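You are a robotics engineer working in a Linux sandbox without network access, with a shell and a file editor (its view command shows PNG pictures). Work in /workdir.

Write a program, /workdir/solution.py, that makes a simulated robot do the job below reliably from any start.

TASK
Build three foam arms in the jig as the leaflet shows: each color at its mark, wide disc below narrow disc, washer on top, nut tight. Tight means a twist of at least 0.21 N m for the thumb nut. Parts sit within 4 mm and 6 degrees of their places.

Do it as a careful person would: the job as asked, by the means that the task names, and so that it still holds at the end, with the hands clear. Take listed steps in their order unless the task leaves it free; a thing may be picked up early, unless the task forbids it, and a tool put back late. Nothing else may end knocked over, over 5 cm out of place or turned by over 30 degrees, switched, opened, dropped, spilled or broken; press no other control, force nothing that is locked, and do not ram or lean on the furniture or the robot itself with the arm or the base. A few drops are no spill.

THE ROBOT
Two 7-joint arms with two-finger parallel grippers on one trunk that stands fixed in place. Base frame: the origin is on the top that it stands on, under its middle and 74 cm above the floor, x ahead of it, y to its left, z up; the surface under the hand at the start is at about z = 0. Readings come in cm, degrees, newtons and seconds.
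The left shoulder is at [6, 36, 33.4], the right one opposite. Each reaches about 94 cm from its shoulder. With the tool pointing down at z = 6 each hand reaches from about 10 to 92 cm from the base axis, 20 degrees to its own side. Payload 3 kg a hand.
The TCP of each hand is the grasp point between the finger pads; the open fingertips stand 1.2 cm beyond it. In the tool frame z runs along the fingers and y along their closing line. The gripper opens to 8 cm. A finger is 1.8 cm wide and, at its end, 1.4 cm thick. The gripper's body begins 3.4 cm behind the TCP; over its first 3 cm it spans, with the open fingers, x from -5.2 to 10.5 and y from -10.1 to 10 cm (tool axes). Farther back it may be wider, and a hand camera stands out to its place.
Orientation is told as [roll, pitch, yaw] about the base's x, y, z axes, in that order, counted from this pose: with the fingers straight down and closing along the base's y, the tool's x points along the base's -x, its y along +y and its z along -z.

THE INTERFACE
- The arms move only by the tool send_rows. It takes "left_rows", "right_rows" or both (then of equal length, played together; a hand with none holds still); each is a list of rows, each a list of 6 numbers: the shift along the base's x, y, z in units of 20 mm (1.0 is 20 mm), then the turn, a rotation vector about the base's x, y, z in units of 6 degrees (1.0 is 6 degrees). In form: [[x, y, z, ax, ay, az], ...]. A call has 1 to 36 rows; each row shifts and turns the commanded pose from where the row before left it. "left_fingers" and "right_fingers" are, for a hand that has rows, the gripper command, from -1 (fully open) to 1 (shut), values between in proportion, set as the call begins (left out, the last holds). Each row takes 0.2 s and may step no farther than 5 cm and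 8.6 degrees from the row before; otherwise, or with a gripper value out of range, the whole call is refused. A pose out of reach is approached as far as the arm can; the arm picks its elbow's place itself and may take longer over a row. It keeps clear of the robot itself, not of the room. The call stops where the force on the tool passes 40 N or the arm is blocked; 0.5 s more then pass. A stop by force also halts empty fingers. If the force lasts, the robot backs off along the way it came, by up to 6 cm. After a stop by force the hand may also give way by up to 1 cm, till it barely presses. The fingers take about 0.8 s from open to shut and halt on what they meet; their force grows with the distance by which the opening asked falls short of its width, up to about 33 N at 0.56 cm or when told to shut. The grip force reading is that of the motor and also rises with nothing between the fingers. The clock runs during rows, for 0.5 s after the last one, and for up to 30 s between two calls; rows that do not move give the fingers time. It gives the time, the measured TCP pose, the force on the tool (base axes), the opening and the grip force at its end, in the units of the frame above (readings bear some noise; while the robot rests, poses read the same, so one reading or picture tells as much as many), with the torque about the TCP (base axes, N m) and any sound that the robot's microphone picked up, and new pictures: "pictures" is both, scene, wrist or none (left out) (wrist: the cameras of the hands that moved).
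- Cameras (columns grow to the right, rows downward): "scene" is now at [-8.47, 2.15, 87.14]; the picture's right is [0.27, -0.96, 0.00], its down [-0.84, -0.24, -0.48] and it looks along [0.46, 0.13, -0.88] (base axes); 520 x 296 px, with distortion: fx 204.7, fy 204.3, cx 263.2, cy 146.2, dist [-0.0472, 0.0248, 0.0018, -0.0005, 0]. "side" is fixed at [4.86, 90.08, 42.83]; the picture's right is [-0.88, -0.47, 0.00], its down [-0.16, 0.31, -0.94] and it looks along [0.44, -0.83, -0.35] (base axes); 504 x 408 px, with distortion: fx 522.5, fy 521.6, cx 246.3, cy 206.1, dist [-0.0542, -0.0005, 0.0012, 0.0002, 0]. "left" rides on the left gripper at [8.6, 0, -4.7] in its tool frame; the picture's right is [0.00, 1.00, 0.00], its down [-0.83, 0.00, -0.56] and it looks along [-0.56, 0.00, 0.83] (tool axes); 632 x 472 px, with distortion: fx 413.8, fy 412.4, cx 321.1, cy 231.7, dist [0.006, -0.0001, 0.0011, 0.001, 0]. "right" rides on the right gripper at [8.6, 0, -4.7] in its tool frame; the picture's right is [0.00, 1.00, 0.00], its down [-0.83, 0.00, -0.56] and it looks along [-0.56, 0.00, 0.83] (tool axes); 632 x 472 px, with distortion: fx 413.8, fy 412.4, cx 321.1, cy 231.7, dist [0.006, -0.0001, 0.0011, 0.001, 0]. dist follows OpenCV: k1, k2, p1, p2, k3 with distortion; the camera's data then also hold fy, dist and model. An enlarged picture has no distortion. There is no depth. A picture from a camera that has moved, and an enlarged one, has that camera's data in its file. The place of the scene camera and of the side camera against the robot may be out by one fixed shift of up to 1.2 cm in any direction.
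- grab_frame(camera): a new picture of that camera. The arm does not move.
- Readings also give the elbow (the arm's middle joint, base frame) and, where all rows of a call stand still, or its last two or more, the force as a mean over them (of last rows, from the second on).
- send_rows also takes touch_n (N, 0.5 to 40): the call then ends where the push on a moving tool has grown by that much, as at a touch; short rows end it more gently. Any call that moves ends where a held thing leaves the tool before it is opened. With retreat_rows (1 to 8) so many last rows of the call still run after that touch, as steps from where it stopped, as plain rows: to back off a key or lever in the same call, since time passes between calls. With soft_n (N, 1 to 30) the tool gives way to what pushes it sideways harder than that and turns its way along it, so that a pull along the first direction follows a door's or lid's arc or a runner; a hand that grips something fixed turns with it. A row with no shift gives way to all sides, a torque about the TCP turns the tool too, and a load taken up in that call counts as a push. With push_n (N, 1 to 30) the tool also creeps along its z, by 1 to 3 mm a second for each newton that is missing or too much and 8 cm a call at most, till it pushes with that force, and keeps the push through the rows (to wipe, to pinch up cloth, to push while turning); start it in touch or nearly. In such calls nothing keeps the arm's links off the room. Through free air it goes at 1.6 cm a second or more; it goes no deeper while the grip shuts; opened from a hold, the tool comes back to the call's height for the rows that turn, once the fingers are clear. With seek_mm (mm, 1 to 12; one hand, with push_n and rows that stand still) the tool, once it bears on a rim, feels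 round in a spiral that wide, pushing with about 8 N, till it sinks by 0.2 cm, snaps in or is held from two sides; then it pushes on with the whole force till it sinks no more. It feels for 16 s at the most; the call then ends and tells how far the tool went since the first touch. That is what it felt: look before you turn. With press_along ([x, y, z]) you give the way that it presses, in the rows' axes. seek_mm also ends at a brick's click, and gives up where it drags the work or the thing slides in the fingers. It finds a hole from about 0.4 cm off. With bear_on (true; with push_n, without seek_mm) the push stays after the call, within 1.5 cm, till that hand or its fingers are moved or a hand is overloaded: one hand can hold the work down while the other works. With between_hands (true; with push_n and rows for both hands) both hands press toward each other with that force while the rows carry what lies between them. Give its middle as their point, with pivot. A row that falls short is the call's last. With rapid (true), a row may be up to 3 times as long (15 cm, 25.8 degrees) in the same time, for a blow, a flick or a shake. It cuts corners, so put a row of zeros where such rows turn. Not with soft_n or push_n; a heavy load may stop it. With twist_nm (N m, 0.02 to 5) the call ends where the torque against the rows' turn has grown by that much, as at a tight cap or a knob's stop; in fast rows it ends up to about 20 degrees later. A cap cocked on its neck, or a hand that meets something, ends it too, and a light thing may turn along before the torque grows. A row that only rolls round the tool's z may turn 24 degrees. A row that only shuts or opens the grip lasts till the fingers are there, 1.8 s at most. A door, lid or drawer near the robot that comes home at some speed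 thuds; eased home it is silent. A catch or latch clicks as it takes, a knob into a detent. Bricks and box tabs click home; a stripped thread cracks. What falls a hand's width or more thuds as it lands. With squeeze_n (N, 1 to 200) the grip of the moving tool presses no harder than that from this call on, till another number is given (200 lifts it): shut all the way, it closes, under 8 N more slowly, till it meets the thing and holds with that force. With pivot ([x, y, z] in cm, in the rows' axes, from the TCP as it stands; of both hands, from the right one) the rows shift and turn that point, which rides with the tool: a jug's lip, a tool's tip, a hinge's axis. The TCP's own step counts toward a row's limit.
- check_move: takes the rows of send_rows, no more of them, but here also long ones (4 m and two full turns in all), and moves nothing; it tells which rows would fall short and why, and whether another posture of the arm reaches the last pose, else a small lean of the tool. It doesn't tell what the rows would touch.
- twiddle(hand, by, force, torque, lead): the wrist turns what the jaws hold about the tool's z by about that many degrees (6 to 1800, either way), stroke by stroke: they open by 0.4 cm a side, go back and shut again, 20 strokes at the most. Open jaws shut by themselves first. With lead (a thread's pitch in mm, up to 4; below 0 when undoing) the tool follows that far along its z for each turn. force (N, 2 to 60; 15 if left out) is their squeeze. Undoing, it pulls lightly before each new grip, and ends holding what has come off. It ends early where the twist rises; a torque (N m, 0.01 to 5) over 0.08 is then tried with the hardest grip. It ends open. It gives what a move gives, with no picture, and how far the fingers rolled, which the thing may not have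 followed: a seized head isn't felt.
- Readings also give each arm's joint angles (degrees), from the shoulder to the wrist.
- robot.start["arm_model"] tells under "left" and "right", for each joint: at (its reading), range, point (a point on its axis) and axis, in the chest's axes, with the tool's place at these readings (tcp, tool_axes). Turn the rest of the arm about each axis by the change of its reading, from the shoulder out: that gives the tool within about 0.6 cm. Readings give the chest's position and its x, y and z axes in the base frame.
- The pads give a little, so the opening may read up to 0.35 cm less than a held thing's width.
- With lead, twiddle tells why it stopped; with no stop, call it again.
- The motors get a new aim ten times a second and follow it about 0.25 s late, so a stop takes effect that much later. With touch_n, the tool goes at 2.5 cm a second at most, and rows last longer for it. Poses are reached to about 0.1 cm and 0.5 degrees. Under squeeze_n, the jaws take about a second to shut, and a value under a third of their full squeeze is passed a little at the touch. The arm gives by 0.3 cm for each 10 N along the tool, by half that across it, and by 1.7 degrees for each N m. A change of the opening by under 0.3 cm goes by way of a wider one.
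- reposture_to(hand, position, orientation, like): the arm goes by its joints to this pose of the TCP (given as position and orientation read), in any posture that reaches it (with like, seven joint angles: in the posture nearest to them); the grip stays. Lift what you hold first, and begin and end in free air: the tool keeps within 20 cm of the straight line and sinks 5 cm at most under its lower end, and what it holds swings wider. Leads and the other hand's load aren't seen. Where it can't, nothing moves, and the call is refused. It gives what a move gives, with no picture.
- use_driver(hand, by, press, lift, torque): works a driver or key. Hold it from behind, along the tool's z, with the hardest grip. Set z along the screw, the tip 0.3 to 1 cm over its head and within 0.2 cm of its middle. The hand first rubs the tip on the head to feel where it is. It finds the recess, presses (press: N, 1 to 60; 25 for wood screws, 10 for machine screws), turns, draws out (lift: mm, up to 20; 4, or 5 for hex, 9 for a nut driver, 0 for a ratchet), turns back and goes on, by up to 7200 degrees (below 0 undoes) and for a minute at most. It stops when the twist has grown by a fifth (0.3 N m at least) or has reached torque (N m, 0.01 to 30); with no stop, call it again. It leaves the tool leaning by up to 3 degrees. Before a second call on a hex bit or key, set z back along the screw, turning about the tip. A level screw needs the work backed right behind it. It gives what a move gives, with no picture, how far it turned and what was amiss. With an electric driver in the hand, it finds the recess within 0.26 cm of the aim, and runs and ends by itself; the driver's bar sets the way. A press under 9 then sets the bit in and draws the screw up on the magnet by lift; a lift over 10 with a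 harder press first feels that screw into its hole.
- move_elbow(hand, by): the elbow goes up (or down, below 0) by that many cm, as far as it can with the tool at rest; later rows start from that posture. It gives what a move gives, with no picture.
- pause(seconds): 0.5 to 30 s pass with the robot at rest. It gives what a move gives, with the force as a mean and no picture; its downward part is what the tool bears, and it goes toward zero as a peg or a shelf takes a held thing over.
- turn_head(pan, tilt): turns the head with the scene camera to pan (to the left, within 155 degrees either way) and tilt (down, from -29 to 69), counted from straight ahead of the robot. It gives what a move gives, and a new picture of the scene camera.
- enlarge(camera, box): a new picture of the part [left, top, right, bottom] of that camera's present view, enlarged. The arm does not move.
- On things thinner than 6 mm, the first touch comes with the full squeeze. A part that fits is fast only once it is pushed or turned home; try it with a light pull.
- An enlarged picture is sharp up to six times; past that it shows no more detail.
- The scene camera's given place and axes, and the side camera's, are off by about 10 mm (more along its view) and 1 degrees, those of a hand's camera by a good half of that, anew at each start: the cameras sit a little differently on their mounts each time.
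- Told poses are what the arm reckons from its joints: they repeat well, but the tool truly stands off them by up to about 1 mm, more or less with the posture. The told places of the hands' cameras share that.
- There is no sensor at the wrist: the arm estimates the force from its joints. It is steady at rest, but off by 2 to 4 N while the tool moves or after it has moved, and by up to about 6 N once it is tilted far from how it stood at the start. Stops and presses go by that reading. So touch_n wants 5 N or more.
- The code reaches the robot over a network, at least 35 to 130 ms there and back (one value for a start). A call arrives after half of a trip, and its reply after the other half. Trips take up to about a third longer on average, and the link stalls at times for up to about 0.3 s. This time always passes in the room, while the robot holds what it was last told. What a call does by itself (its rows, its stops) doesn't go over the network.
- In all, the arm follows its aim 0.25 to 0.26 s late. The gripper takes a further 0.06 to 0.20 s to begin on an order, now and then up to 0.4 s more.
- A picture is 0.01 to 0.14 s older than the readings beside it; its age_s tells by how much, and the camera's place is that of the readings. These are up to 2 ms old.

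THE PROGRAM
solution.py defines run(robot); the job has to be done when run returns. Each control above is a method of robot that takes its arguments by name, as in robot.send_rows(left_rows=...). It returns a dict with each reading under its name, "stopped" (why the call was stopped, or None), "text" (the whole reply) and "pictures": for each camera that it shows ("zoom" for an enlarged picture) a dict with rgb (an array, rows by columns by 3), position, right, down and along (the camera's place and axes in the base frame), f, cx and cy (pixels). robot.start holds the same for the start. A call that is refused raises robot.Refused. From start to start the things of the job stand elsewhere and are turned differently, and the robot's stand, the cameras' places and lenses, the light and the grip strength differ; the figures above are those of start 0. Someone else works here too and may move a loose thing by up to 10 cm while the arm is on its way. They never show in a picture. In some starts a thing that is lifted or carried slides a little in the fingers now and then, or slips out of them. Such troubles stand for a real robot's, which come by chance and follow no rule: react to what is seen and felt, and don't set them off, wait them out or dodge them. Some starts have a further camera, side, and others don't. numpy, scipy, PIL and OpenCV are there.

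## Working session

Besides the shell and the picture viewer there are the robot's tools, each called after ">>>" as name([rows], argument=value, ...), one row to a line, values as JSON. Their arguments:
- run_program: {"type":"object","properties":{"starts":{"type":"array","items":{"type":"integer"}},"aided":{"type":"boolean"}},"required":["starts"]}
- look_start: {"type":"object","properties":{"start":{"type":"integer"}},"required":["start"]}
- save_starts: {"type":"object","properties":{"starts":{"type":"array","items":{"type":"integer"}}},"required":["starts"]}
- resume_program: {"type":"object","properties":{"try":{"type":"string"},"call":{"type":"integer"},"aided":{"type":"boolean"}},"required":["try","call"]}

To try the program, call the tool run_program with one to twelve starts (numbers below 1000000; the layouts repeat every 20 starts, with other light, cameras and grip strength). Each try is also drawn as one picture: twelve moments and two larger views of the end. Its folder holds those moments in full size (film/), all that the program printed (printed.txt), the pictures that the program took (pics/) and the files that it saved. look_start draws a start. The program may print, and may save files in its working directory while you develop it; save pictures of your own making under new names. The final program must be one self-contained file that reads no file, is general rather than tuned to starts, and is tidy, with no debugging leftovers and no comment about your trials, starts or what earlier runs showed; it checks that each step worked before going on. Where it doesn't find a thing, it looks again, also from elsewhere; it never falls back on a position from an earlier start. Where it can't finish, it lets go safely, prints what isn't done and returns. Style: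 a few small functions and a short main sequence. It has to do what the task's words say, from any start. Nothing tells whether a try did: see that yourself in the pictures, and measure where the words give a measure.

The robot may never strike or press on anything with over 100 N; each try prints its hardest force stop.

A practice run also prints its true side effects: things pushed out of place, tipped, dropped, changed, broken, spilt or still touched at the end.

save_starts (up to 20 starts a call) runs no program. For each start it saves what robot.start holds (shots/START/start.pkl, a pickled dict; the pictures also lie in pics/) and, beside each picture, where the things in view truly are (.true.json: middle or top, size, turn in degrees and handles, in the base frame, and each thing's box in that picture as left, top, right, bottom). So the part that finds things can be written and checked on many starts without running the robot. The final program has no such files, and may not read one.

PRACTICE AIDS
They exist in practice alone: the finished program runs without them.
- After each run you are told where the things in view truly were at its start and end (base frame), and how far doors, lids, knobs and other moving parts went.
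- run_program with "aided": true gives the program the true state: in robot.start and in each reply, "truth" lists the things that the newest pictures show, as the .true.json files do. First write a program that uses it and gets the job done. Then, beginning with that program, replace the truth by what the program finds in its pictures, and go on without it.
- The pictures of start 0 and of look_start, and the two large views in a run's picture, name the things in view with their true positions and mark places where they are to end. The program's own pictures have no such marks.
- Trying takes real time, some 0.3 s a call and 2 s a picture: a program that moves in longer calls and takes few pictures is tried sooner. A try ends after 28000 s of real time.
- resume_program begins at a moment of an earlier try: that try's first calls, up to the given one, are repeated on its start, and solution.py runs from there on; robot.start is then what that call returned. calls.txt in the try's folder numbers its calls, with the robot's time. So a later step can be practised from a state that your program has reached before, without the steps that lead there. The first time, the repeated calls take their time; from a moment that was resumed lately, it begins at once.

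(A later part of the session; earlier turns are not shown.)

```bash
cd /workdir && cat src/d_arm.py src/e_cell.py
```

```text
# ---------------------------------------------------------------- the arms' shape and reach

PARKED = np.array([0.0, -30, 0, 85, 0, 125, 0])
LINKS = np.array([  # spheres: joint, distance along its axis, distance along joint 6's, radius
    (2, 0, 0, 7.3), (3, -6.5, 0, 6.8), (3, 6.5, 0, 6.8), (4, -28, 0, 7), (4, -19, 0, 6.5),
    (4, -10, 6, 5.5), (4, 0, 8, 6), (4, 0, 0, 6.3), (6, -13, 0, 6.3), (6, -7, 0, 6), (6, -2.5, 0, 5.5)])
PALM = np.array(  # spheres in tool axes: x, y, z, radius
    [(x * (1.0 if abs(y) > 8 else 1.5), y, -4.9, 1.8) for x in (-1, 0, 1) for y in np.linspace(-8.4, 8.4, 11)]
    + [(0, y, -7.6, 3.6) for y in np.linspace(-7, 7, 5)]
    + [(-3.7, y, -4.9, 1.8) for y in (-1.5, 0, 1.5)]
    + [(8.3, y, -5.7, 2.7) for y in (-1, 1)] + [(5, 0, -7, 2.6), (10, 0, -8, 3)])
FINGER = np.array([(x, y, z, r) for x in (-0.6, 0.6) for y, z, r in
                   ((0.3, 0.9, 0.3), (1.15, 0.9, 0.3), (0.75, 0.2, 0.7))]
                  + [(0, 1.1, -1, 1.15), (0, 1.6, -2.5, 1.6)])


def hand_spheres(opening):
    finger = FINGER + [0, opening / 2, 0, 0]
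    return np.concatenate([PALM, finger, finger * [1, -1, 1, 1]])


def carried(spheres, places, axes):
    """The centres of spheres given in tool axes, for many tool poses."""
    return places[:, None] + spheres[:, :3] @ axes.transpose(0, 2, 1)


def rotation_vectors(matrices):
    sine = (matrices[:, [2, 0, 1], [1, 2, 0]] - matrices[:, [1, 2, 0], [2, 0, 1]]) / 2
    cosine = (np.trace(matrices, axis1=1, axis2=2) - 1) / 2
    return unit(sine) * np.arctan2(np.linalg.norm(sine, axis=1), cosine)[:, None]


def pose_in(readings, name):
    axes = Rotation.from_euler('xyz', readings[name + '_orientation'], degrees=True).as_matrix()
    return np.array(readings[name + '_position'], float), axes @ TOOL_DOWN


class Arm:
    """One arm's kinematics, and what is known of its hand camera."""

    def __init__(self, start, name):
        model, chest = start['arm_model'][name], np.array(start['chest position'])
        self.name = name
        self.rest, (self.low, self.high) = np.array(model['at']), np.array(model['range']).T
        self.points, self.hinges = np.array(model['point']) + chest, unit(np.array(model['axis']))
        self.sense = np.sign(self.hinges[0, 2])  # one arm is the mirror image of the other
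        self.tcp, self.tool = np.array(model['tcp']) + chest, np.array(model['tool_axes']).T
        place, axes = pose_in(start, name)
        camera = start['pictures'][name]
        self.lens, self.sight = (camera['position'] - place) @ axes, np.array(camera['along']) @ axes
        self.mount, self.cast, self.jig = np.zeros(6), np.zeros(2), None

    def chain(self, joints):
        """For many postures: the tool's place and axes, and each joint's point and axis."""
        axes, shift = np.tile(np.eye(3), (len(joints), 1, 1)), np.zeros((len(joints), 3))
        points, hinges = [], []
        for point, hinge, bend in zip(self.points, self.hinges, np.radians(joints - self.rest).T):
            points.append(axes @ point + shift)
            hinges.append(axes @ hinge)
            cross, bend = np.cross(np.eye(3), hinge), bend[:, None, None]
            axes = axes @ (np.eye(3) + np.sin(bend) * cross + (1 - np.cos(bend)) * (cross @ cross))
            shift = points[-1] - axes @ point
        return axes @ self.tcp + shift, axes @ self.tool, np.stack(points, 1), np.stack(hinges, 1)

    def solve(self, places, axes, joints, rounds, ease=0.0):
        """Postures for many poses, and which were reached; `ease` draws joints off their limits."""
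        elbow = joints[:, 2]
        for left in range(rounds, 0, -1):
            tcp, tool, points, hinges = self.chain(joints)
            miss = np.c_[places - tcp, 20 * rotation_vectors(axes @ tool.transpose(0, 2, 1))]
            effect = np.concatenate([np.cross(hinges, tcp[:, None] - points), 20 * hinges], 2)
            wish = np.clip(joints, self.low + 25, self.high - 25) - joints
            wish[:, 2] = elbow - joints[:, 2]
            wish = np.radians(wish) * ease * (left > 6)
            rest = miss[:, :, None] - effect.transpose(0, 2, 1) @ wish[:, :, None]
            gram = effect.transpose(0, 2, 1) @ effect + 2 * np.eye(6)
            step = wish + (effect @ np.linalg.solve(gram, rest))[:, :, 0]
            step *= 0.4 / np.maximum(abs(step).max(1, keepdims=True), 0.4)
            joints = np.clip(joints + np.degrees(step), self.low + 2, self.high - 2)
        return joints, np.linalg.norm(miss, axis=1) < 0.05

    def seeds(self, places, twists):
        """Elbow-up postures that face the places, with given twists of elbow, forearm and wrist."""
        away = places - self.points[0]
        joints = np.tile([0.0, 10, 0, 125, 0, 55, 0], (len(places), 1))
        joints[:, 2::2] = twists
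        joints[:, 0] = np.degrees(np.arctan2(away[:, 1], away[:, 0])) * self.sense - twists[:, 0]
        return joints

    def links(self, joints):
        _, _, points, hinges = self.chain(joints)
        joint = LINKS[:, 0].astype(int)
        offsets = hinges[:, joint] * LINKS[:, 1:2] + hinges[:, 5:6] * LINKS[:, 2:3]
        return points[:, joint] + self.sense * offsets

    def strain(self, joints):
        """A cost for postures near a limit, reaching across or with a twisted elbow."""
        margin = np.minimum(joints - self.low, self.high - joints)
        across = np.maximum(joints[:, 0] - 30, 0)
        return (np.maximum(14 - margin, 0) ** 2).sum(1) / 25 + across / 25 + abs(joints[:, 2]) / 25


# ---------------------------------------------------------------- room to move

AMPLE = 9.0


def box(frame, middle, half):
    return frame.point(*middle), frame.axes, np.array(half, float), False


def post(middle, radius, half_height, axes=np.eye(3)):
    return np.array(middle, float), axes, np.array([radius, radius, half_height]), True


def solids_of(part):
    return [post(part.centre + part.axis * (low + high) / 2, radius, (high - low) / 2, part.axes)
            for radius, low, high in part.sections()]


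def floors(jig):
    return [box(jig, (-1, 0, top - 50), (half_x, half_y, 50)) for top, half_x, half_y in FLOORS]


def fixtures(jig, leaflet):
    """The sockets, the leaflet, and the walls ahead and to the right with room to spare."""
    panel = leaflet.point(0, 0, 0.5) + leaflet.axes @ LEAFLET_AXES @ [6, 0, 14.7]
    return [box(jig, (0, y, 0), (1.45, 1.45, SOCKET_TOP)) for y in SOCKETS] + [
        (panel, leaflet.axes @ LEAFLET_AXES, np.array([6.2, 21.3, 15.8]), False),
        box(leaflet, (14, 0, 0), (6, 21.3, 13)),
        box(jig, (88, 0, 0), (50, 500, 500)), box(jig, (0, -116, 0), (500, 50, 500))]


def cradle(spindle):
    """The two bars of the rack under a spindle that lies in it."""
    frame = Frame(spindle.centre * [1, 1, 0], np.degrees(np.arctan2(spindle.axis[1], spindle.axis[0])))
    return [box(frame, (station, 0, 0), (0.9, 3.3, 4.0)) for station in (-6.7, 4.5)]


def gaps(solids, centres, radii):
    """For each set of spheres, its least distance from the solids, as far as that matters."""
    least = np.full(len(centres), AMPLE)
    low, high = centres.min((0, 1)), centres.max((0, 1))
    for middle, axes, half, is_round in solids:
        if np.linalg.norm(middle.clip(low, high) - middle) > np.linalg.norm(half) + radii.max() + AMPLE:
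            continue
        x, y, z = np.moveaxis(abs((centres - middle) @ axes), -1, 0)
        over = np.array([np.hypot(x, y) - half[0], z - half[2]] if is_round
                        else [x - half[0], y - half[1], z - half[2]])
        distance = np.sqrt((np.maximum(over, 0) ** 2).sum(0)) + np.minimum(over.max(0), 0)
        least = np.minimum(least, (distance - radii).min(-1))
    return least


# ---------------------------------------------------------------- the robot and what it knows

STILL = [0.0] * 6
HOVER = 24.0


class Cell:
    """The robot, with one arm at work and the other parked, and the things around it."""

    def __init__(self, robot):
        self.robot, self.now = robot, robot.start
        self.arms = [Arm(robot.start, name) for name in ('right', 'left')]
        self.jig = Frame(np.array([36.0, 15, 0]), 0.0)  # until seen: the walls as near as may be
        self.leaflet, self.slots, self.marks = None, [], {}
        self.loose, self.stacks, self.held = [], {colour: [] for colour in COLOURS}, None
        self.tried = []  # the routes of all grasps so far
        self.begun = None  # the colour and step for which a part was last picked up
        self.random = np.random.default_rng(0)

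    def reading(self, name):
        return self.now[f'{self.arm.name}_{name}']

    def pose(self):
        return pose_in(self.now, self.arm.name)

    def joints(self):
        return np.array(self.reading('joint angles'), float)

    def call(self, control, **arguments):
        try:
            self.now = getattr(self.robot, control)(**arguments)
        except self.robot.Refused as refusal:
            raise Setback(f'{control} was refused: {refusal}') from None
        if self.held and self.reading('grip_width') < width_of(self.held.kind) - 0.8:
            kind, self.held = self.held.kind, None
            raise Setback(f'the {kind} slipped out of the fingers')

    def rows(self, rows, opening=None, **options):
        if opening is not None:
            options[self.arm.name + '_fingers'] = 1 - min(opening, 8) / 4
        options[self.arm.name + '_rows'] = [[float(value) for value in row] for row in rows]
        self.call('send_rows', **options)

    def move(self, place, axes, step=4.8, **options):
        """Goes straight toward a pose."""
        here, now = self.pose()
        shift, rotation = place - here, turn_of(axes @ now.T)
        count = min(int(max(np.linalg.norm(shift) / step, np.linalg.norm(rotation) / 8)) + 1, 36)
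        self.rows([np.r_[shift / 2, rotation / 6] / count] * count, **options)

    def go(self, place, axes, **options):
        """Goes straight to a pose, and checks that the hand got there."""
        self.move(place, axes, **options)
        (here, now), stopped = self.pose(), self.now['stopped']
        if (np.linalg.norm(place - here) > (0.3 if stopped else 0.8)
                or np.linalg.norm(turn_of(axes @ now.T)) > 3):
            raise Setback(f'the hand fell short of its aim ({stopped or "no stop"})')

    def grip(self, opening, squeeze=200):
        self.rows([STILL], opening, squeeze_n=squeeze)

    def look(self):
        """A picture of the hand camera; unless a part is held, the fingers are masked."""
        picture = self.robot.grab_frame(camera=self.arm.name)['pictures'][self.arm.name]
        return self.view_of(picture)

    def enlarge(self, view, point, radius):
        """An enlarged picture of what lies within a radius of a point in the present view."""
        size = np.array(view.hidden.shape[::-1])
        half = np.clip(radius * view.scale(point) / size[1], 1 / 10, 1 / 2) * size
        middle = np.clip(view.project(point), half, size - half)
        area = [int(round(edge)) for edge in (*(middle - half), *(middle + half))]
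        return self.view_of(self.robot.enlarge(camera=self.arm.name, box=area)['pictures']['zoom'])

    def view_of(self, picture):
        view, (place, axes) = View(picture, self.arm.mount, self.arm.cast), self.pose()
        finger = np.array([(x, self.reading('grip_width') / 2 + y, z) for x in (-1.2, 1.2)
                           for y, z in ((-0.2, 1.4), (1.7, 1.4), (-0.2, -3.4), (4, -3.4))])
        for side in () if self.held else (-1, 1):
            view.hide(place + finger * [1, side, 1] @ axes.T)
        return view

    def seated(self, colour, step):
        """The part of a step as it should sit, where the working arm reckons the jig to be."""
        jig = self.arm.jig or self.jig
        return Part(step.format(colour), jig.point(0, self.marks[colour], STEPS[step]), jig.axes)

    def obstacles(self, arm, but=None):
        """What an arm must keep clear of, floors aside; `but` is a loose part or a stack's colour."""
        leaflets = [self.leaflet] if self.leaflet else [
            Frame(self.jig.point(17, y, 0), self.jig.yaw) for y in (-25, 5)]
        parts = [part for part in self.loose if part is not but] + [
            self.seated(colour, step) for colour in COLOURS if colour != but for step in self.stacks[colour]]
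        other, = (each for each in self.arms if each is not arm)
        links, tcp = other.links(PARKED[None])[0], other.chain(PARKED[None])[0][0]
        return ([solid for leaflet in leaflets for solid in fixtures(self.jig, leaflet)]
                + [solid for slot in self.slots for solid in cradle(slot)]
                + [solid for part in parts for solid in solids_of(part)]
                + [post(each.points[0] * [1, 1, 0], 10.2, 42) for each in self.arms]
                + [post((0, 0, 0), 5, 90), post(other.points[0], 8, 30), post(tcp + 5 * UP, 11, 7)]
                + [post(centre, radius, radius) for centre, radius in zip(links, LINKS[:, 3])])


def width_of(kind):
    return 2 * (SLEEVE[0] if kind == 'spindle' else ROUND[kind][0])


# ---------------------------------------------------------------- choosing and making a way

@dataclass(eq=False)
class Route:
    """Tool axes and places: the arm travels to the first stop and goes on by straight moves."""
    cost: float
    axes: np.ndarray
    stops: list
    joints: np.ndarray = None
    arm: Arm = None


def hand_gaps(solids, routes, spheres):
    """For each route, the hand's least distance from the solids along it."""
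    stops = np.array([route.stops for route in routes])
    stops = np.concatenate([stops] + [stops[:, 1:] + share * (stops[:, :-1] - stops[:, 1:])
                                      for share in (0.2, 0.5)], 1)
    axes = np.repeat([route.axes for route in routes], stops.shape[1], 0)
    centres = carried(spheres, stops.reshape(-1, 3), axes)
    return gaps(solids, centres, spheres[:, 3]).reshape(len(routes), -1).min(1)


def best_posture(cell, arm, routes, costs, solids, wound):
    """The cheapest of the routes that an arm can follow, with its posture at the first stop."""
    far_back = (arm.low[6] + arm.high[6]) / 2 - arm.sense * 140
    forearms = (0,) if routes[0].axes[2, 2] < -0.5 else (0, -110, 110)
    twists = list(itertools.product((0, 35, -35), forearms, [far_back] if wound else (-150, -45, 60)))
    which = np.repeat(np.arange(len(routes)), len(twists))
    axes, costs = np.array([route.axes for route in routes])[which], costs[which]
    stops = np.array([route.stops for route in routes])[which].transpose(1, 0, 2)
    joints = arm.seeds(stops[-1], np.tile(twists, (len(routes), 1)))
    joints, _ = arm.solve(stops[-1], axes, joints, 35, ease=0.3)
    worst = np.zeros(len(which))
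    for places in [*stops[:0:-1], *np.linspace(stops[1 % len(stops)], stops[0], 4)[1:]]:
        joints, reached = arm.solve(places, axes, joints, 5)
        gap = np.where(reached, gaps(solids, arm.links(joints), LINKS[:, 3]), -1)
        worst = np.maximum(worst, np.where(gap > 0, arm.strain(joints) + np.maximum(3 - gap, 0), np.inf))
    costs = costs + worst + (abs(joints - cell.joints()).max(1) / 150 if arm is cell.arm else 1.5)
    if wound:
        costs[abs(joints[:, 6] - far_back) > 9] = np.inf
    best = costs.argmin()
    route = routes[which[best]]
    return Route(costs[best], route.axes, route.stops, joints[best], arm)


def choose(cell, routes, opening, arms, but=None, wound=False):
    """The cheapest route that one of the arms can follow without touching anything, or None.

    `wound` asks for the wrist to be turned far back, ready to tighten a nut.
    """
    routes = sorted(routes, key=lambda route: route.cost)
    best, spheres = Route(np.inf, None, None), hand_spheres(opening)
    touchable = floors(cell.jig) + [solid for step in cell.stacks.get(but, [])
                                    for solid in solids_of(cell.seated(but, step))]
    for first in range(0, len(routes), 48):
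        if routes[first].cost + 2.5 > best.cost:
            break
        batch = routes[first:first + 48]
        batch = list(itertools.compress(batch, hand_gaps(touchable, batch, spheres) > 0.1))
        for arm in arms if batch else ():
            solids = cell.obstacles(arm, but)
            gap = hand_gaps(solids, batch, spheres)
            costs = np.array([route.cost for route in batch]) + 3 * np.maximum(1.0 - gap, 0)
            clear = gap > 0.1
            if clear.any():
                found = best_posture(cell, arm, list(itertools.compress(batch, clear)), costs[clear],
                                     solids + floors(cell.jig), wound)
                best = min(best, found, key=lambda route: route.cost)
    return best if best.arm else None


def clearances(cell, solids, joints):
    """For many postures of the working arm: the tool's place, and the gap round arm, hand and load."""
    spheres = hand_spheres(8)
    if cell.held:
        load = cell.held.surface(16)
        spheres = np.r_[spheres, np.c_[load, np.full(len(load), 0.6)]]
    places, axes = cell.arm.chain(joints)[:2]
    return places, np.minimum(gaps(solids, carried(spheres, places, axes), spheres[:, 3]),
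                              gaps(solids, cell.arm.links(joints), LINKS[:, 3]))


def can_swing(cell, solids, start, goal):
    """Whether the joints may go straight between two postures."""
    places, gap = clearances(cell, solids, np.linspace(start, goal, int(abs(goal - start).max() / 5) + 5))
    stray = np.linalg.norm(places - np.linspace(places[0], places[-1], len(places)), axis=1).max()
    sag, at_ends = min(places[[0, -1], 2]) - places[:, 2].min(), min(gap[[0, -1]])
    return gap.min() > min(2.5, at_ends / 2, at_ends - 0.3) and stray < 16 and sag < 3.5


def waypoints(cell, solids, start, goal):
    """Free postures above and around the straight way between two others."""
    between = np.linspace(start, goal, 7).repeat(16, 0)
    places, axes = cell.arm.chain(between)[:2]
    places[:, 2] = np.maximum(places[:, 2], HOVER) + cell.random.uniform(3, 22, len(places))
    places[:, :2] += cell.random.normal(0, 5, (len(places), 2))
    joints = cell.arm.solve(places, axes, between + cell.random.normal(0, 6, between.shape), 8)[0]
    return joints[clearances(cell, solids, joints)[1] > 3]


def way_to(cell, goal):
    """Postures that lead to a goal, by way of others where the straight way is not clear."""
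    start, solids = cell.joints(), cell.obstacles(cell.arm) + floors(cell.jig)
    if can_swing(cell, solids, start, goal):
        return [goal]
    nodes = np.r_[[start, goal], waypoints(cell, solids, start, goal)]
    lengths, known = (abs(nodes[:, None] - nodes).max(2) + 40) ** 1.3, set()
    lengths[0, 1] = lengths[1, 0] = np.inf
    for _ in range(300):
        distance, onward = dijkstra(lengths, indices=1, return_predecessors=True)
        if np.isinf(distance[0]):
            break
        way = [0]
        while way[-1] != 1:
            way.append(onward[way[-1]])
        for a, b in set(zip(way, way[1:])) - known:
            if not can_swing(cell, solids, nodes[a], nodes[b]):
                lengths[a, b] = lengths[b, a] = np.inf
                break
            known.add((a, b))
        else:
            return nodes[way[1:]]
    raise Setback('no clear way was found')


def travel(cell, arm, goal):
    """Takes an arm to a posture, after parking the other one."""
    if arm is not cell.arm:
        travel(cell, cell.arm, PARKED)
        cell.arm = arm
    if abs(goal - cell.joints()).max() < 1:
        return
    for joints in way_to(cell, goal):
        (place,), (axes,) = arm.chain(joints[None])[:2]
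        orientation = Rotation.from_matrix(axes @ TOOL_DOWN).as_euler('xyz', degrees=True)
        cell.call('reposture_to', hand=arm.name, position=place.tolist(),
                  orientation=orientation.tolist(), like=joints.tolist())
        if np.linalg.norm(cell.pose()[0] - place) > 1.5:
            raise Setback(f'the arm was held up: {cell.now["stopped"]}')


def rise(cell):
    """Lifts the hand straight up, clear of the parts or as far as the arm reaches."""
    place, axes = cell.pose()
    if place[2] < HOVER - 1:
        places = np.linspace(np.r_[place[:2], HOVER], place, 8)
        reached = cell.arm.solve(places, axes[None], np.tile(cell.joints(), (8, 1)), 12)[1]
        cell.move(places[reached.argmax()], axes)
```

```bash
cd /workdir && cat src/f_task.py
```

```text
# ---------------------------------------------------------------- looking around

def look_from(cell, point, distance, slant, headings, arms):
    """Aims a hand camera at a point from the first heading that will do, and takes a picture."""
    routes = []
    for rank, heading in enumerate(headings):
        axes = pointing_down(cell.jig.yaw + heading, angle(cell.arm.sight, UP) - slant)
        routes.append(Route(0.7 * rank, axes, [point - axes @ (cell.arm.lens + distance * cell.arm.sight)]))
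    route = choose(cell, routes, 8, arms)
    if route is None:
        raise Setback('no arm can look there')
    travel(cell, route.arm, route.joints)
    if cell.reading('grip_width') < 7.8:
        cell.grip(8)
    return cell.look()


def find_jig(cell, arm):
    for x, y in ((37, 5), (37, -12), (37, 22), (47, 5), (30, 5)):
        view = look_from(cell, np.array([x, y, PLATE_TOP]), 41, 6, (0, 20, -20), [arm])
        jig = spot_jig(view)
        if jig:
            return view, jig
    raise Setback('the jig was not found')


def calibrate(cell, arm):
    """Finds how a hand camera sits on its mount and where the jig is, from several sides."""
    view, jig = find_jig(cell, arm)
    cell.jig, arm.mount, _ = fit_jig([view], jig, np.zeros(6), 0.2, (1.2, 0.8, 0.5, 0.3, 0.15))
    arm.cast = view.cast = colour_cast(view, cell.jig)
    marks, views = read_marks(view, cell.jig), [view]
    for headings, slant in (((75, 60, 90, 45, 30), 34), ((0, 15, -15), 20), ((-75, -60, -90, -45, -30), 34)):
        views.append(look_from(cell, cell.jig.point(-1, 0, SOCKET_TOP), 22, slant, headings, [arm]))
    reaches = (1, 1, 0.7, 0.7, 0.4, 0.4, 0.2, 0.2, 0.1, 0.1, 0.05)
    jig, mount, share = fit_jig(views, cell.jig, np.zeros(6), 0.6, reaches)
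    if share < 0.45 or len(marks) < len(COLOURS):
        raise Setback('the jig was not made out clearly')
    cell.jig, cell.marks, arm.jig, arm.mount = jig, marks, jig, mount


def overview(cell, x, y, headings=(0, 15, -15, 30, -30), distance=41):
    return look_from(cell, cell.jig.point(x, y, PLATE_TOP), distance, 6, headings, cell.arms)


def covers(view, part, point):
    """Whether a part lies on, or right beside, the line of sight through a point."""
    way = unit(point - view.eye)
    return np.linalg.norm(np.cross(part.surface() - view.eye, way), axis=1).min() < 0.6 + width_of(part.kind) / 2


def take_stock(cell, view):
    """Adds the loose parts that a picture shows in full, in place of what was known there."""
    def is_free(points):
        on_jig, on_leaflet = ((points - frame.origin) @ frame.axes for frame in (cell.jig, cell.leaflet))
        return ~((on_leaflet[..., 0] > -0.5) & (abs(on_leaflet[..., 1]) < 21.5)
                 | (abs(on_jig[..., 0]) < 2.2) & (abs(on_jig[..., 1]) < 11.5))

    def in_sight(part):
        return view.shows(view.project(part.surface())).mean() > 0.95

    settled = [cell.seated(colour, step) for colour in COLOURS for step in cell.stacks[colour]]
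    settled += [part for part in cell.loose if not in_sight(part)]
    labels = [cell.jig.point(LABEL_X, y + shift, PLATE_TOP) for y in SOCKETS for shift in (-2, 0, 2)]
    for kind, point, way in sightings(view, is_free):
        on_label = 'disc' in kind and np.linalg.norm(labels - point, axis=1).min() < 1.2
        if on_label or any(covers(view, part, point) for part in settled):
            continue
        part = identify(cell.enlarge(view, point, 11 if kind == 'spindle' else 4.5), cell.jig, kind, point, way)
        if part and in_sight(part):
            settled.append(part)
            cell.loose = [old for old in cell.loose if np.linalg.norm(old.centre - part.centre) > 2] + [part]


def survey(cell):
    """Looks over the whole board: the leaflet, the loose parts and the spindles' rack."""
    views = []
    for y in (27, 0, -27):
        views.append(overview(cell, 0, y))
        cell.leaflet = fit_leaflet(views, cell.jig)
        take_stock(cell, views[-1])
    cell.slots = [part for part in cell.loose if part.kind == 'spindle' and part.centre[2] > 3.1]


def find(cell, kind, count):
    """Seeks ever farther from the hand, until so many loose parts of a kind are known."""
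    near, sweep = cell.pose()[0], [(0, y) for y in (-27, 0, 27)]
    wider = [(x, y) for x in (-10, 9) for y in (-42, -14, 14, 42)]
    outlooks = [(*spot, headings) for spots, headings in (
        (sweep, (0, 15, -15, 30, -30)), (wider, (0, 45, -45, 90, -90)), (sweep + wider, (70, -70, 120, -120, 180)))
        for spot in sorted(spots, key=lambda spot: np.linalg.norm(cell.jig.point(*spot, 0) - near))]
    while sum(part.kind == kind for part in cell.loose) < count:
        if not outlooks:
            raise Setback(f'a {kind} was not found')
        try:
            take_stock(cell, overview(cell, *outlooks.pop(0)))
        except Setback as setback:
            print(f'Looking elsewhere: {setback}.')


# ---------------------------------------------------------------- picking up

DETOUR = 40


def approach(cost, axes, place):
    """The route to a grasp: from above, and over the last stretch along the fingers."""
    near = place - 6 * axes[:, 2]
    return Route(cost, axes, [np.r_[near[:2], HOVER], near, place])


def spindle_grasps(part):
    """Across the sleeve, with the camera over the thread."""
    level = np.array([part.axis, np.cross(-UP, part.axis), -UP]).T
    level[:, 1] = unit(level[:, 1])
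    level[:, 2] = np.cross(level[:, 0], level[:, 1])
    for roll, lean, depth, back in itertools.product(range(-30, 31, 3), (10, 5), (0.4, 0.7), (0.7, 1.2)):
        axes = level @ turn(X * roll) @ turn(Y * -lean)
        cost = abs(roll) / 8 - lean / 10 + 2 * depth + back
        yield approach(cost, axes, part.centre - back * part.axis - depth * axes[:, 2])


def round_grasps(part):
    """Across the rim, as nearly along the part's axis as there is room for."""
    ideal = {'washer': 1.0, 'nut': 0.75}.get(part.kind, 0.7)
    upright = part.axis * np.copysign(1, part.axis[2])
    frame = turn(UP * np.degrees(np.arctan2(upright[1], upright[0]))) @ turn(Y * part.tilt)
    for yaw, lean in itertools.product(range(0, 360, 15), range(-80, 81, 10)):
        axes = frame @ pointing_down(yaw, lean)
        slant = angle(axes[:, 2], -UP)
        if slant > 55 or abs(axes[2, 1]) > 0.2:
            continue
        for depth, aside in itertools.product({ideal, ideal + 0.15, 1.15}, (0, -0.4, 0.4)):
            cost = abs(lean) / 6 + slant / 25 + 6 * (depth - ideal) + 2 * abs(aside)
            cost += 10 * (part.kind == 'nut' and (lean != 0 or aside != 0 or depth > 1))
            yield approach(cost, axes, part.centre - axes @ [aside, 0, depth])


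def refit(view, part):
    """A loose part measured anew from close by."""
    if part.kind == 'spindle':
        seen = fit_part(view, part, 0.3 * np.eye(3), part.axes.T * 2, NEAR_SEARCH)
    elif part.tilt < 1:
        seen = fit_part(view, part, LEVEL_SHIFTS / 2, [], (0.5,) + NEAR_SEARCH)
    else:
        seen = fit_part(view, part, 0.25 * np.eye(3), part.axes.T[:2] * 5, (0.5,) + NEAR_SEARCH)
    if seen.share < 0.55 or np.linalg.norm(seen.centre - part.centre) > 0.9 or not has_colour(view, seen):
        raise Setback(f'the {part.kind} is no longer where it was')
    return seen


def opening_for(kind):
    return min(width_of(kind) + 1.6, 8)


def in_fingers(part, place, axes):
    """A part in tool axes once the fingers have centred it; a round one's z faces the palm."""
    held = part.into(place, axes)
    held.centre[1] = 0
    return held.moved(0, held.axes[:, 0] * 180) if part.kind != 'spindle' and held.axis[2] > 0 else held


def grasp_options(cell, arm, part, colour, step):
    """An arm's best grasps of a part; one that does not let it place the part costs a detour."""
    grasps = list((spindle_grasps if step == 'spindle' else round_grasps)(part))
    failed = [old.axes for old in cell.tried if np.linalg.norm(old.stops[2] - part.centre) < 2]
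    for route in grasps:
        route.cost += cell.random.uniform(0, 0.5) + 6 * sum(abs(axes - route.axes).max() < 0.4 for axes in failed)
    while route := choose(cell, grasps, opening_for(part.kind), [arm], but=part):
        onward = plan_placing(cell, arm, in_fingers(part, route.stops[2], route.axes), colour, step)
        route.cost += (onward.cost if onward else DETOUR) + 10 * (1 - part.share)
        yield route
        if onward or step != 'spindle':
            return
        grasps = [other for other in grasps if angle(other.axes[:, 1], route.axes[:, 1]) > 5]


def plan_pick(cell, colour, step):
    """The best route to a part for a step, and the part; the spindles still to come count too."""
    options = []
    for part in (part for part in cell.loose if part.kind == step.format(colour)):
        routes = [route for arm in cell.arms for route in grasp_options(cell, arm, part, colour, step)]
        if routes:
            options.append((min(routes, key=lambda route: route.cost), part))
    later = [other for other in cell.marks if other != colour and not cell.stacks[other]]
    for route, part in sorted(options, key=lambda option: option[0].cost) if later else ():
        then = copy.copy(cell)
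        then.loose = [other for other in cell.loose if other is not part]
        then.stacks = {**cell.stacks, colour: [step]}
        following, _ = plan_pick(then, later[0], step)
        if following and following.cost < DETOUR / 2:
            break
        route.cost += DETOUR
    return min(options, key=lambda option: option[0].cost, default=(None, None))


def close_in(cell, part, route):
    """Brings the open fingers round a part, once two pictures agree on where it lies."""
    place, axes = route.stops[2], route.axes
    cell.go(route.stops[1], axes, opening=8)
    for picture in range(4):
        before, part = part, refit(cell.look(), part)
        change = swing(before.axis, part.axis)
        place, axes = part.centre + change @ (place - before.centre), change @ axes
        if picture and np.linalg.norm(part.centre - before.centre) < 0.25:
            cell.go(place, axes, step=1, touch_n=12)
            return part
        cell.go(place - 4 * axes[:, 2], axes, opening=opening_for(part.kind))
    raise Setback(f'the {part.kind} does not lie still')


def pick(cell, colour, step):
    """Grasps a part for a step and lifts it."""
    kind = step.format(colour)
    find(cell, kind, sum(step.format(other) == kind and step not in cell.stacks[other] for other in COLOURS))
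    route, part = plan_pick(cell, colour, step)
    if route is None:
        cell.loose = [part for part in cell.loose if part.kind != kind]
        raise Setback(f'there is no room to grasp a {kind}')
    travel(cell, route.arm, route.joints)
    cell.loose.remove(part)
    cell.tried.append(route)
    part = close_in(cell, part, route)
    cell.grip(0)
    if abs(cell.reading('grip_width') - width_of(kind) + 0.1) > 0.3:
        cell.grip(opening_for(kind))
        raise Setback(f'the fingers did not close on the {kind}')
    place, axes = cell.pose()
    cell.held, cell.begun = in_fingers(part, place, axes), (colour, step)
    cell.move(place + 2 * UP, axes, step=1.5)
    if angle(axes[:, 2], -UP) > 12:
        cell.move(place + 2 * UP - 6 * axes[:, 2], axes)
    rise(cell)
    measure_held(cell, cell.look())


def measure_held(cell, view):
    """Updates how the part lies in the fingers; it can slide and pivot between the pads."""
    place, axes = cell.pose()
    part, (x, y, z) = cell.held.out_of(place, axes), axes.T

    def fitted(guess, freedom):
        return fit_part(view, guess, [freedom * 0.15 * x, 0.05 * y, freedom * 0.15 * z],
                        [freedom * 2 * y, 0.5 * x, 0.5 * z], NEAR_SEARCH[2 - freedom:])

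    best = fitted(part, 1)
    if best.share < 0.8:
        slid = best_of([fitted(part.moved(-drop * UP, pivot * y), 2)
                        for drop in (0, 0.4, 0.8) for pivot in (-30, -15, 0, 15, 30)])
        best = slid if slid.share > best.share + 0.12 else best
    if best.share > 0.45:
        cell.held = best.into(place, axes)


# ---------------------------------------------------------------- putting in place

def holding_at(held, centre, axes):
    """The tool pose that brings a held part to a pose."""
    tool = axes @ held.axes.T
    return centre - tool @ held.centre, tool


def ways_into_socket(held, seat):
    for yaw, height in itertools.product(range(0, 360, 90), (HOVER + 5, HOVER - 4)):
        place, axes = holding_at(held, seat.centre, turn(UP * yaw) @ seat.axes)
        yield Route(height < HOVER, axes, [np.r_[place[:2], height], place, place - 5 * axes[:, 2]])


def ways_onto_spindle(held, seat):
    """Down to where a part is let go: as near its seat as there is room for the hand."""
    lowest = TIP_TOP + 0.1 if seat.kind == 'nut' else seat.centre[2] + 0.15
    highest = TIP_TOP + ROUND[seat.kind][1] / 2 - 0.5
    for yaw, height in itertools.product(range(0, 360, 15), np.arange(lowest, highest, 0.4)):
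        place, axes = holding_at(held, np.r_[seat.centre[:2], height], turn(UP * yaw))
        yield Route(height - lowest, axes, [np.r_[place[:2], HOVER], place])


def plan_placing(cell, arm, held, colour, step):
    """The route on which an arm can put a part in its place with a given grasp, or None."""
    seat, opening, askew = cell.seated(colour, step), opening_for(held.kind), angle(held.axis, -UP)
    if step == 'spindle':
        return choose(cell, ways_into_socket(held, seat), opening, [arm])
    if step == 'nut' and (askew > 5 or abs(held.centre[0]) > 0.25 or held.centre[2] > 1.1):
        return None
    return choose(cell, ways_onto_spindle(held, seat), opening, [arm], colour, wound=step == 'nut')


def carry_over(cell, colour, step):
    """Takes the held part over its place, measuring it again there; gives the route on from there."""
    for _ in range(3):
        route, planned = plan_placing(cell, cell.arm, cell.held, colour, step), cell.held
        if route is None:
            break
        travel(cell, cell.arm, route.joints)
        measure_held(cell, cell.look())
        if angle(planned.axis, cell.held.axis) < 3 and np.linalg.norm(planned.centre - cell.held.centre) < 0.3:
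            return planned.out_of(route.stops[1], route.axes)
    lay_down(cell)
    raise Setback(f'the {planned.kind} lay badly in the fingers')


def let_go(cell):
    opening, cell.held = opening_for(cell.held.kind), None
    cell.grip(opening)


def ways_into_rack(cell):
    """To the free slots of the spindles' rack, the farthest from the robot preferred."""
    for slot, roll in itertools.product(cell.slots, range(0, 360, 90)):
        if all(np.linalg.norm(part.centre - slot.centre) > 3 for part in cell.loose):
            place, axes = holding_at(cell.held, slot.centre + 0.1 * UP, slot.axes @ turn(UP * roll))
            yield Route(-slot.centre[0] / 2, axes, [np.r_[place[:2], HOVER], place])


def ways_onto_board(cell):
    """To free spots of the board, with the held part as flat as the hand allows."""
    spots = np.array([cell.jig.point(x, y, 2) for x in range(-14, 15, 2) for y in range(-31, 32, 2)])
    room = gaps(cell.obstacles(cell.arm) + floors(cell.jig)[:1], spots[:, None], np.zeros(1))
    merit = room - 0.06 * np.linalg.norm(spots - cell.jig.point(4, 0, 2), axis=1)
    for spot, yaw, lean in itertools.product(np.argsort(-merit)[:24:3], range(0, 360, 30), (0, 15, 30)):
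        axis = pointing_down(yaw) @ cell.held.axis
        flat = unit(axis * [1, 1, 0]) if cell.held.kind == 'spindle' else UP
        axes = turn(unit(np.cross(axis, flat)) * max(angle(axis, flat) - lean, 0)) @ pointing_down(yaw)
        part = cell.held.out_of(np.zeros(3), axes)
        for spare in (0.15, 0.5, 1.0):
            place = np.r_[(spots[spot] - part.centre)[:2], BOARD_TOP + spare - part.bottom()]
            yield Route(lean / 8 + 2 * spare - merit[spot], axes, [np.r_[place[:2], HOVER], place])


def lay_down(cell):
    """Puts the held part down where it can be grasped better."""
    kind = cell.held.kind
    route = ((kind == 'spindle' and choose(cell, ways_into_rack(cell), opening_for(kind), [cell.arm]))
             or choose(cell, ways_onto_board(cell), opening_for(kind), [cell.arm]))
    if not route:
        raise Setback(f'there is no room to put the {kind} down')
    travel(cell, cell.arm, route.joints)
    cell.go(route.stops[1] + 2 * UP, route.axes)
    cell.move(route.stops[1], route.axes, step=0.5, touch_n=8)
    let_go(cell)
    rise(cell)


def press(cell, force, rows=6, **options):
    cell.rows([STILL] * rows, push_n=force, press_along=[0, 0, -1], **options)


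def held_height(cell):
    return cell.held.out_of(*cell.pose()).centre[2]


def line_up(cell, centre, axes):
    """Brings the held part to a pose exactly."""
    for _ in range(2):
        cell.go(*holding_at(cell.held, centre, axes))


def plug_in(cell, colour, step):
    """Stands the held spindle in its socket."""
    seat = carry_over(cell, colour, step)
    mouth = seat.centre + UP * (SOCKET_TOP - PLATE_TOP)
    cell.go(*holding_at(cell.held, mouth + 2.5 * UP, seat.axes))
    measure_held(cell, cell.look())
    line_up(cell, mouth + 0.3 * UP, seat.axes)
    sought = False
    for _ in range(6):
        before = held_height(cell)
        press(cell, 14)
        if before - held_height(cell) < 0.1:
            if held_height(cell) < mouth[2] - 0.7 or sought:
                break
            press(cell, 12, 3, seek_mm=5)
            sought = True
        if held_height(cell) < seat.centre[2] + 0.12:
            break
    if held_height(cell) > seat.centre[2] + 0.35:
        raise Setback('the spindle did not go home')
    let_go(cell)
    place, axes = cell.pose()
    cell.go(place - 5 * axes[:, 2], axes)
    cell.grip(8)


def sight_stack(cell, view, colour, step):
    """The part of a step as seen on its spindle: at its seat's height, a nut anywhere on the thread."""
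    part = cell.seated(colour, step)
    if cell.held:
        view.hide(cell.held.out_of(*cell.pose()).surface())
    if step != 'nut':
        return fit_part(view, part, LEVEL_SHIFTS / 2, [], NEAR_SEARCH)
    part.centre[:2] = tip_of(cell, view, colour, 'narrow {} disc')[:2]
    return best_of([fit_part(view, part.moved(UP * lift, np.zeros(3)), np.diag([0.06, 0.06, 0.3]), [], NEAR_SEARCH)
                    for lift in (0, 0.5, 1.0)])


def tip_of(cell, view, colour, step):
    """Where a spindle's tip is, by the part of a step and the socket under it."""
    part, seat = sight_stack(cell, view, colour, step), cell.seated(colour, step)
    lean = (part.centre - seat.centre) * (part.share > 0.45)
    return np.r_[(seat.centre + lean * (1.3 if 'wide' in step or step == 'spindle' else 1))[:2], TIP_TOP]


def slide_on(cell, colour, step):
    """Puts the held disc, washer or nut over the tip, lowers it and lets it go."""
    goal = carry_over(cell, colour, step)
    tip, half = tip_of(cell, cell.look(), colour, cell.stacks[colour][-1]), ROUND[goal.kind][1] / 2
    line_up(cell, tip + UP * (half + 0.35), goal.axes)
    for last_try in (False, True):
        if step == 'nut':
            press(cell, 5, 5)
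        else:
            cell.move(*holding_at(cell.held, np.r_[tip[:2], goal.centre[2]], goal.axes), step=0.4, touch_n=7)
        if held_height(cell) < (TIP_TOP + half - 0.35 if step == 'nut' else goal.centre[2] + 0.35):
            let_go(cell)
            return rise(cell)
        if not last_try:
            press(cell, 6, 3, seek_mm=3)
            tip = cell.held.out_of(*cell.pose()).centre
    raise Setback(f'the {goal.kind} did not go onto the spindle')


def pictures_of(cell, point):
    """Pictures of a point over the jig: from where the hand is, then from other sides."""
    yield cell.look()
    rise(cell)
    for headings in ((0, 30, -30), (60, -60, 90, -90), (-60, -90, -120, 180, 150, 120)):
        yield look_from(cell, point, 22, 30, headings, [cell.arm])


def check_stack(cell, colour, step):
    """The part of a step as seen on its spindle, or None; notes what the stack holds."""
    seat = cell.seated(colour, step)
    if step not in cell.stacks[colour]:
        cell.stacks[colour].append(step)
    for view in pictures_of(cell, seat.centre):
        if view.shows(view.project(seat.surface())).mean() > 0.6:
            part = sight_stack(cell, view, colour, step)
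            if part.share > 0.55 and np.linalg.norm((part.centre - seat.centre)[:2]) < 0.5:
                return part
    cell.stacks[colour].pop()
    return None


# ---------------------------------------------------------------- tightening

STROKE_ROWS, ROW_ROLL = 12, 23.9
NUT_DEPTH, LIGHT_GRIP, TIGHT = 0.85, 10, 0.33  # cm beyond the TCP, N, N m


def roll(cell, share, **options):
    """Rolls the hand by a share of a stroke; a positive one tightens."""
    cell.rows([np.r_[0, 0, 0, cell.pose()[1][:, 2] * share * ROW_ROLL / 6]] * STROKE_ROWS, **options)


def take_nut(cell, centre, axes, squeeze):
    """Closes the upright hand on the nut on its spindle."""
    cell.go(centre + NUT_DEPTH * UP, swing(axes[:, 2], -UP) @ axes, opening=opening_for('nut'))
    cell.grip(0, squeeze)
    if abs(cell.reading('grip_width') - width_of('nut') + 0.1) > 0.3:
        cell.grip(opening_for('nut'))
        raise Setback('the fingers did not close on the nut on its spindle')


def run_down(cell, centre, axes):
    """Spins the nut down its thread with a light grip, which slips once the nut is seated."""
    heights = np.arange(centre[2], STEPS['nut'], -THREAD_LEAD * STROKE_ROWS * ROW_ROLL / 360)
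    for stroke, height in enumerate(heights):
        take_nut(cell, np.r_[centre[:2], height], axes, LIGHT_GRIP)
        roll(cell, 1, **({} if stroke else {'push_n': 4}))
        cell.grip(opening_for('nut'))
        roll(cell, -1 if height > heights[-1] else -0.5)


def twist_home(cell, centre):
    for _ in range(8):
        take_nut(cell, np.r_[centre[:2], STEPS['nut']], cell.pose()[1], 200)
        cell.call('twiddle', hand=cell.arm.name, by=150, force=33, torque=TIGHT, lead=10 * THREAD_LEAD)
        if 'rose to the torque' in cell.now['text']:
            return
    raise Setback('the nut did not come tight')


def tighten(cell, colour, nut):
    """Turns a nut that was seen on its spindle until it is tight, and checks that it is down."""
    route = plan_placing(cell, cell.arm, Part('nut', NUT_DEPTH * UP, TOOL_DOWN), colour, 'nut')
    if route is None:
        raise Setback('there is no room to turn the nut')
    travel(cell, cell.arm, route.joints)
    run_down(cell, nut.centre, route.axes)
    twist_home(cell, nut.centre)
    cell.grip(opening_for('nut'))
    rise(cell)
    nut = check_stack(cell, colour, 'nut')
    if nut is None or nut.centre[2] > STEPS['nut'] + 0.25:
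        raise Setback('the nut is not down on its washer')


# ---------------------------------------------------------------- the job

PATIENCE = 500  # seconds for one step


def put_on(cell, colour, step):
    """Brings one part to its place, unless an earlier try has left it there, and checks it."""
    part = not cell.held and cell.begun == (colour, step) and check_stack(cell, colour, step)
    if not part:
        if not cell.held:
            pick(cell, colour, step)
        (plug_in if step == 'spindle' else slide_on)(cell, colour, step)
        part = check_stack(cell, colour, step)
    if not part:
        raise Setback(f'the {step.format(colour)} was not seen in its place')
    if step == 'nut':
        tighten(cell, colour, part)
    rise(cell)


def insist(cell, action, *arguments, tries=10):
    """Does a step, and after a setback lifts the hand and tries again."""
    deadline = cell.now['clock'] + PATIENCE
    for left in range(tries, 0, -1):
        try:
            return action(cell, *arguments)
        except Setback as setback:
            print(f'At {cell.now["clock"]:.0f} s: {setback}.')
            if left == 1 or cell.now['clock'] > deadline:
                raise
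        with contextlib.suppress(Setback):
            rise(cell)
            if cell.held is None:
                cell.grip(8)


def clear_hands(cell):
    """Puts down what is still held and parks the working arm."""
    if cell.held:
        lay_down(cell)
    rise(cell)
    travel(cell, cell.arm, PARKED)


def run(robot):
    cell, to_do = Cell(robot), [(colour, step) for step in STEPS for colour in COLOURS]
    try:
        insist(cell, travel, cell.arms[1], PARKED)
        for arm in cell.arms:
            insist(cell, calibrate, arm, tries=3)
        insist(cell, survey, tries=3)
        for step, colour in itertools.product(STEPS, cell.marks):
            insist(cell, put_on, colour, step)
            to_do.remove((colour, step))
    except Setback:
        print('Not done:', ', '.join(f'{colour} {step.replace(" {}", "")}' for colour, step in to_do))
    with contextlib.suppress(Setback):
        insist(cell, clear_hands, tries=3)
```

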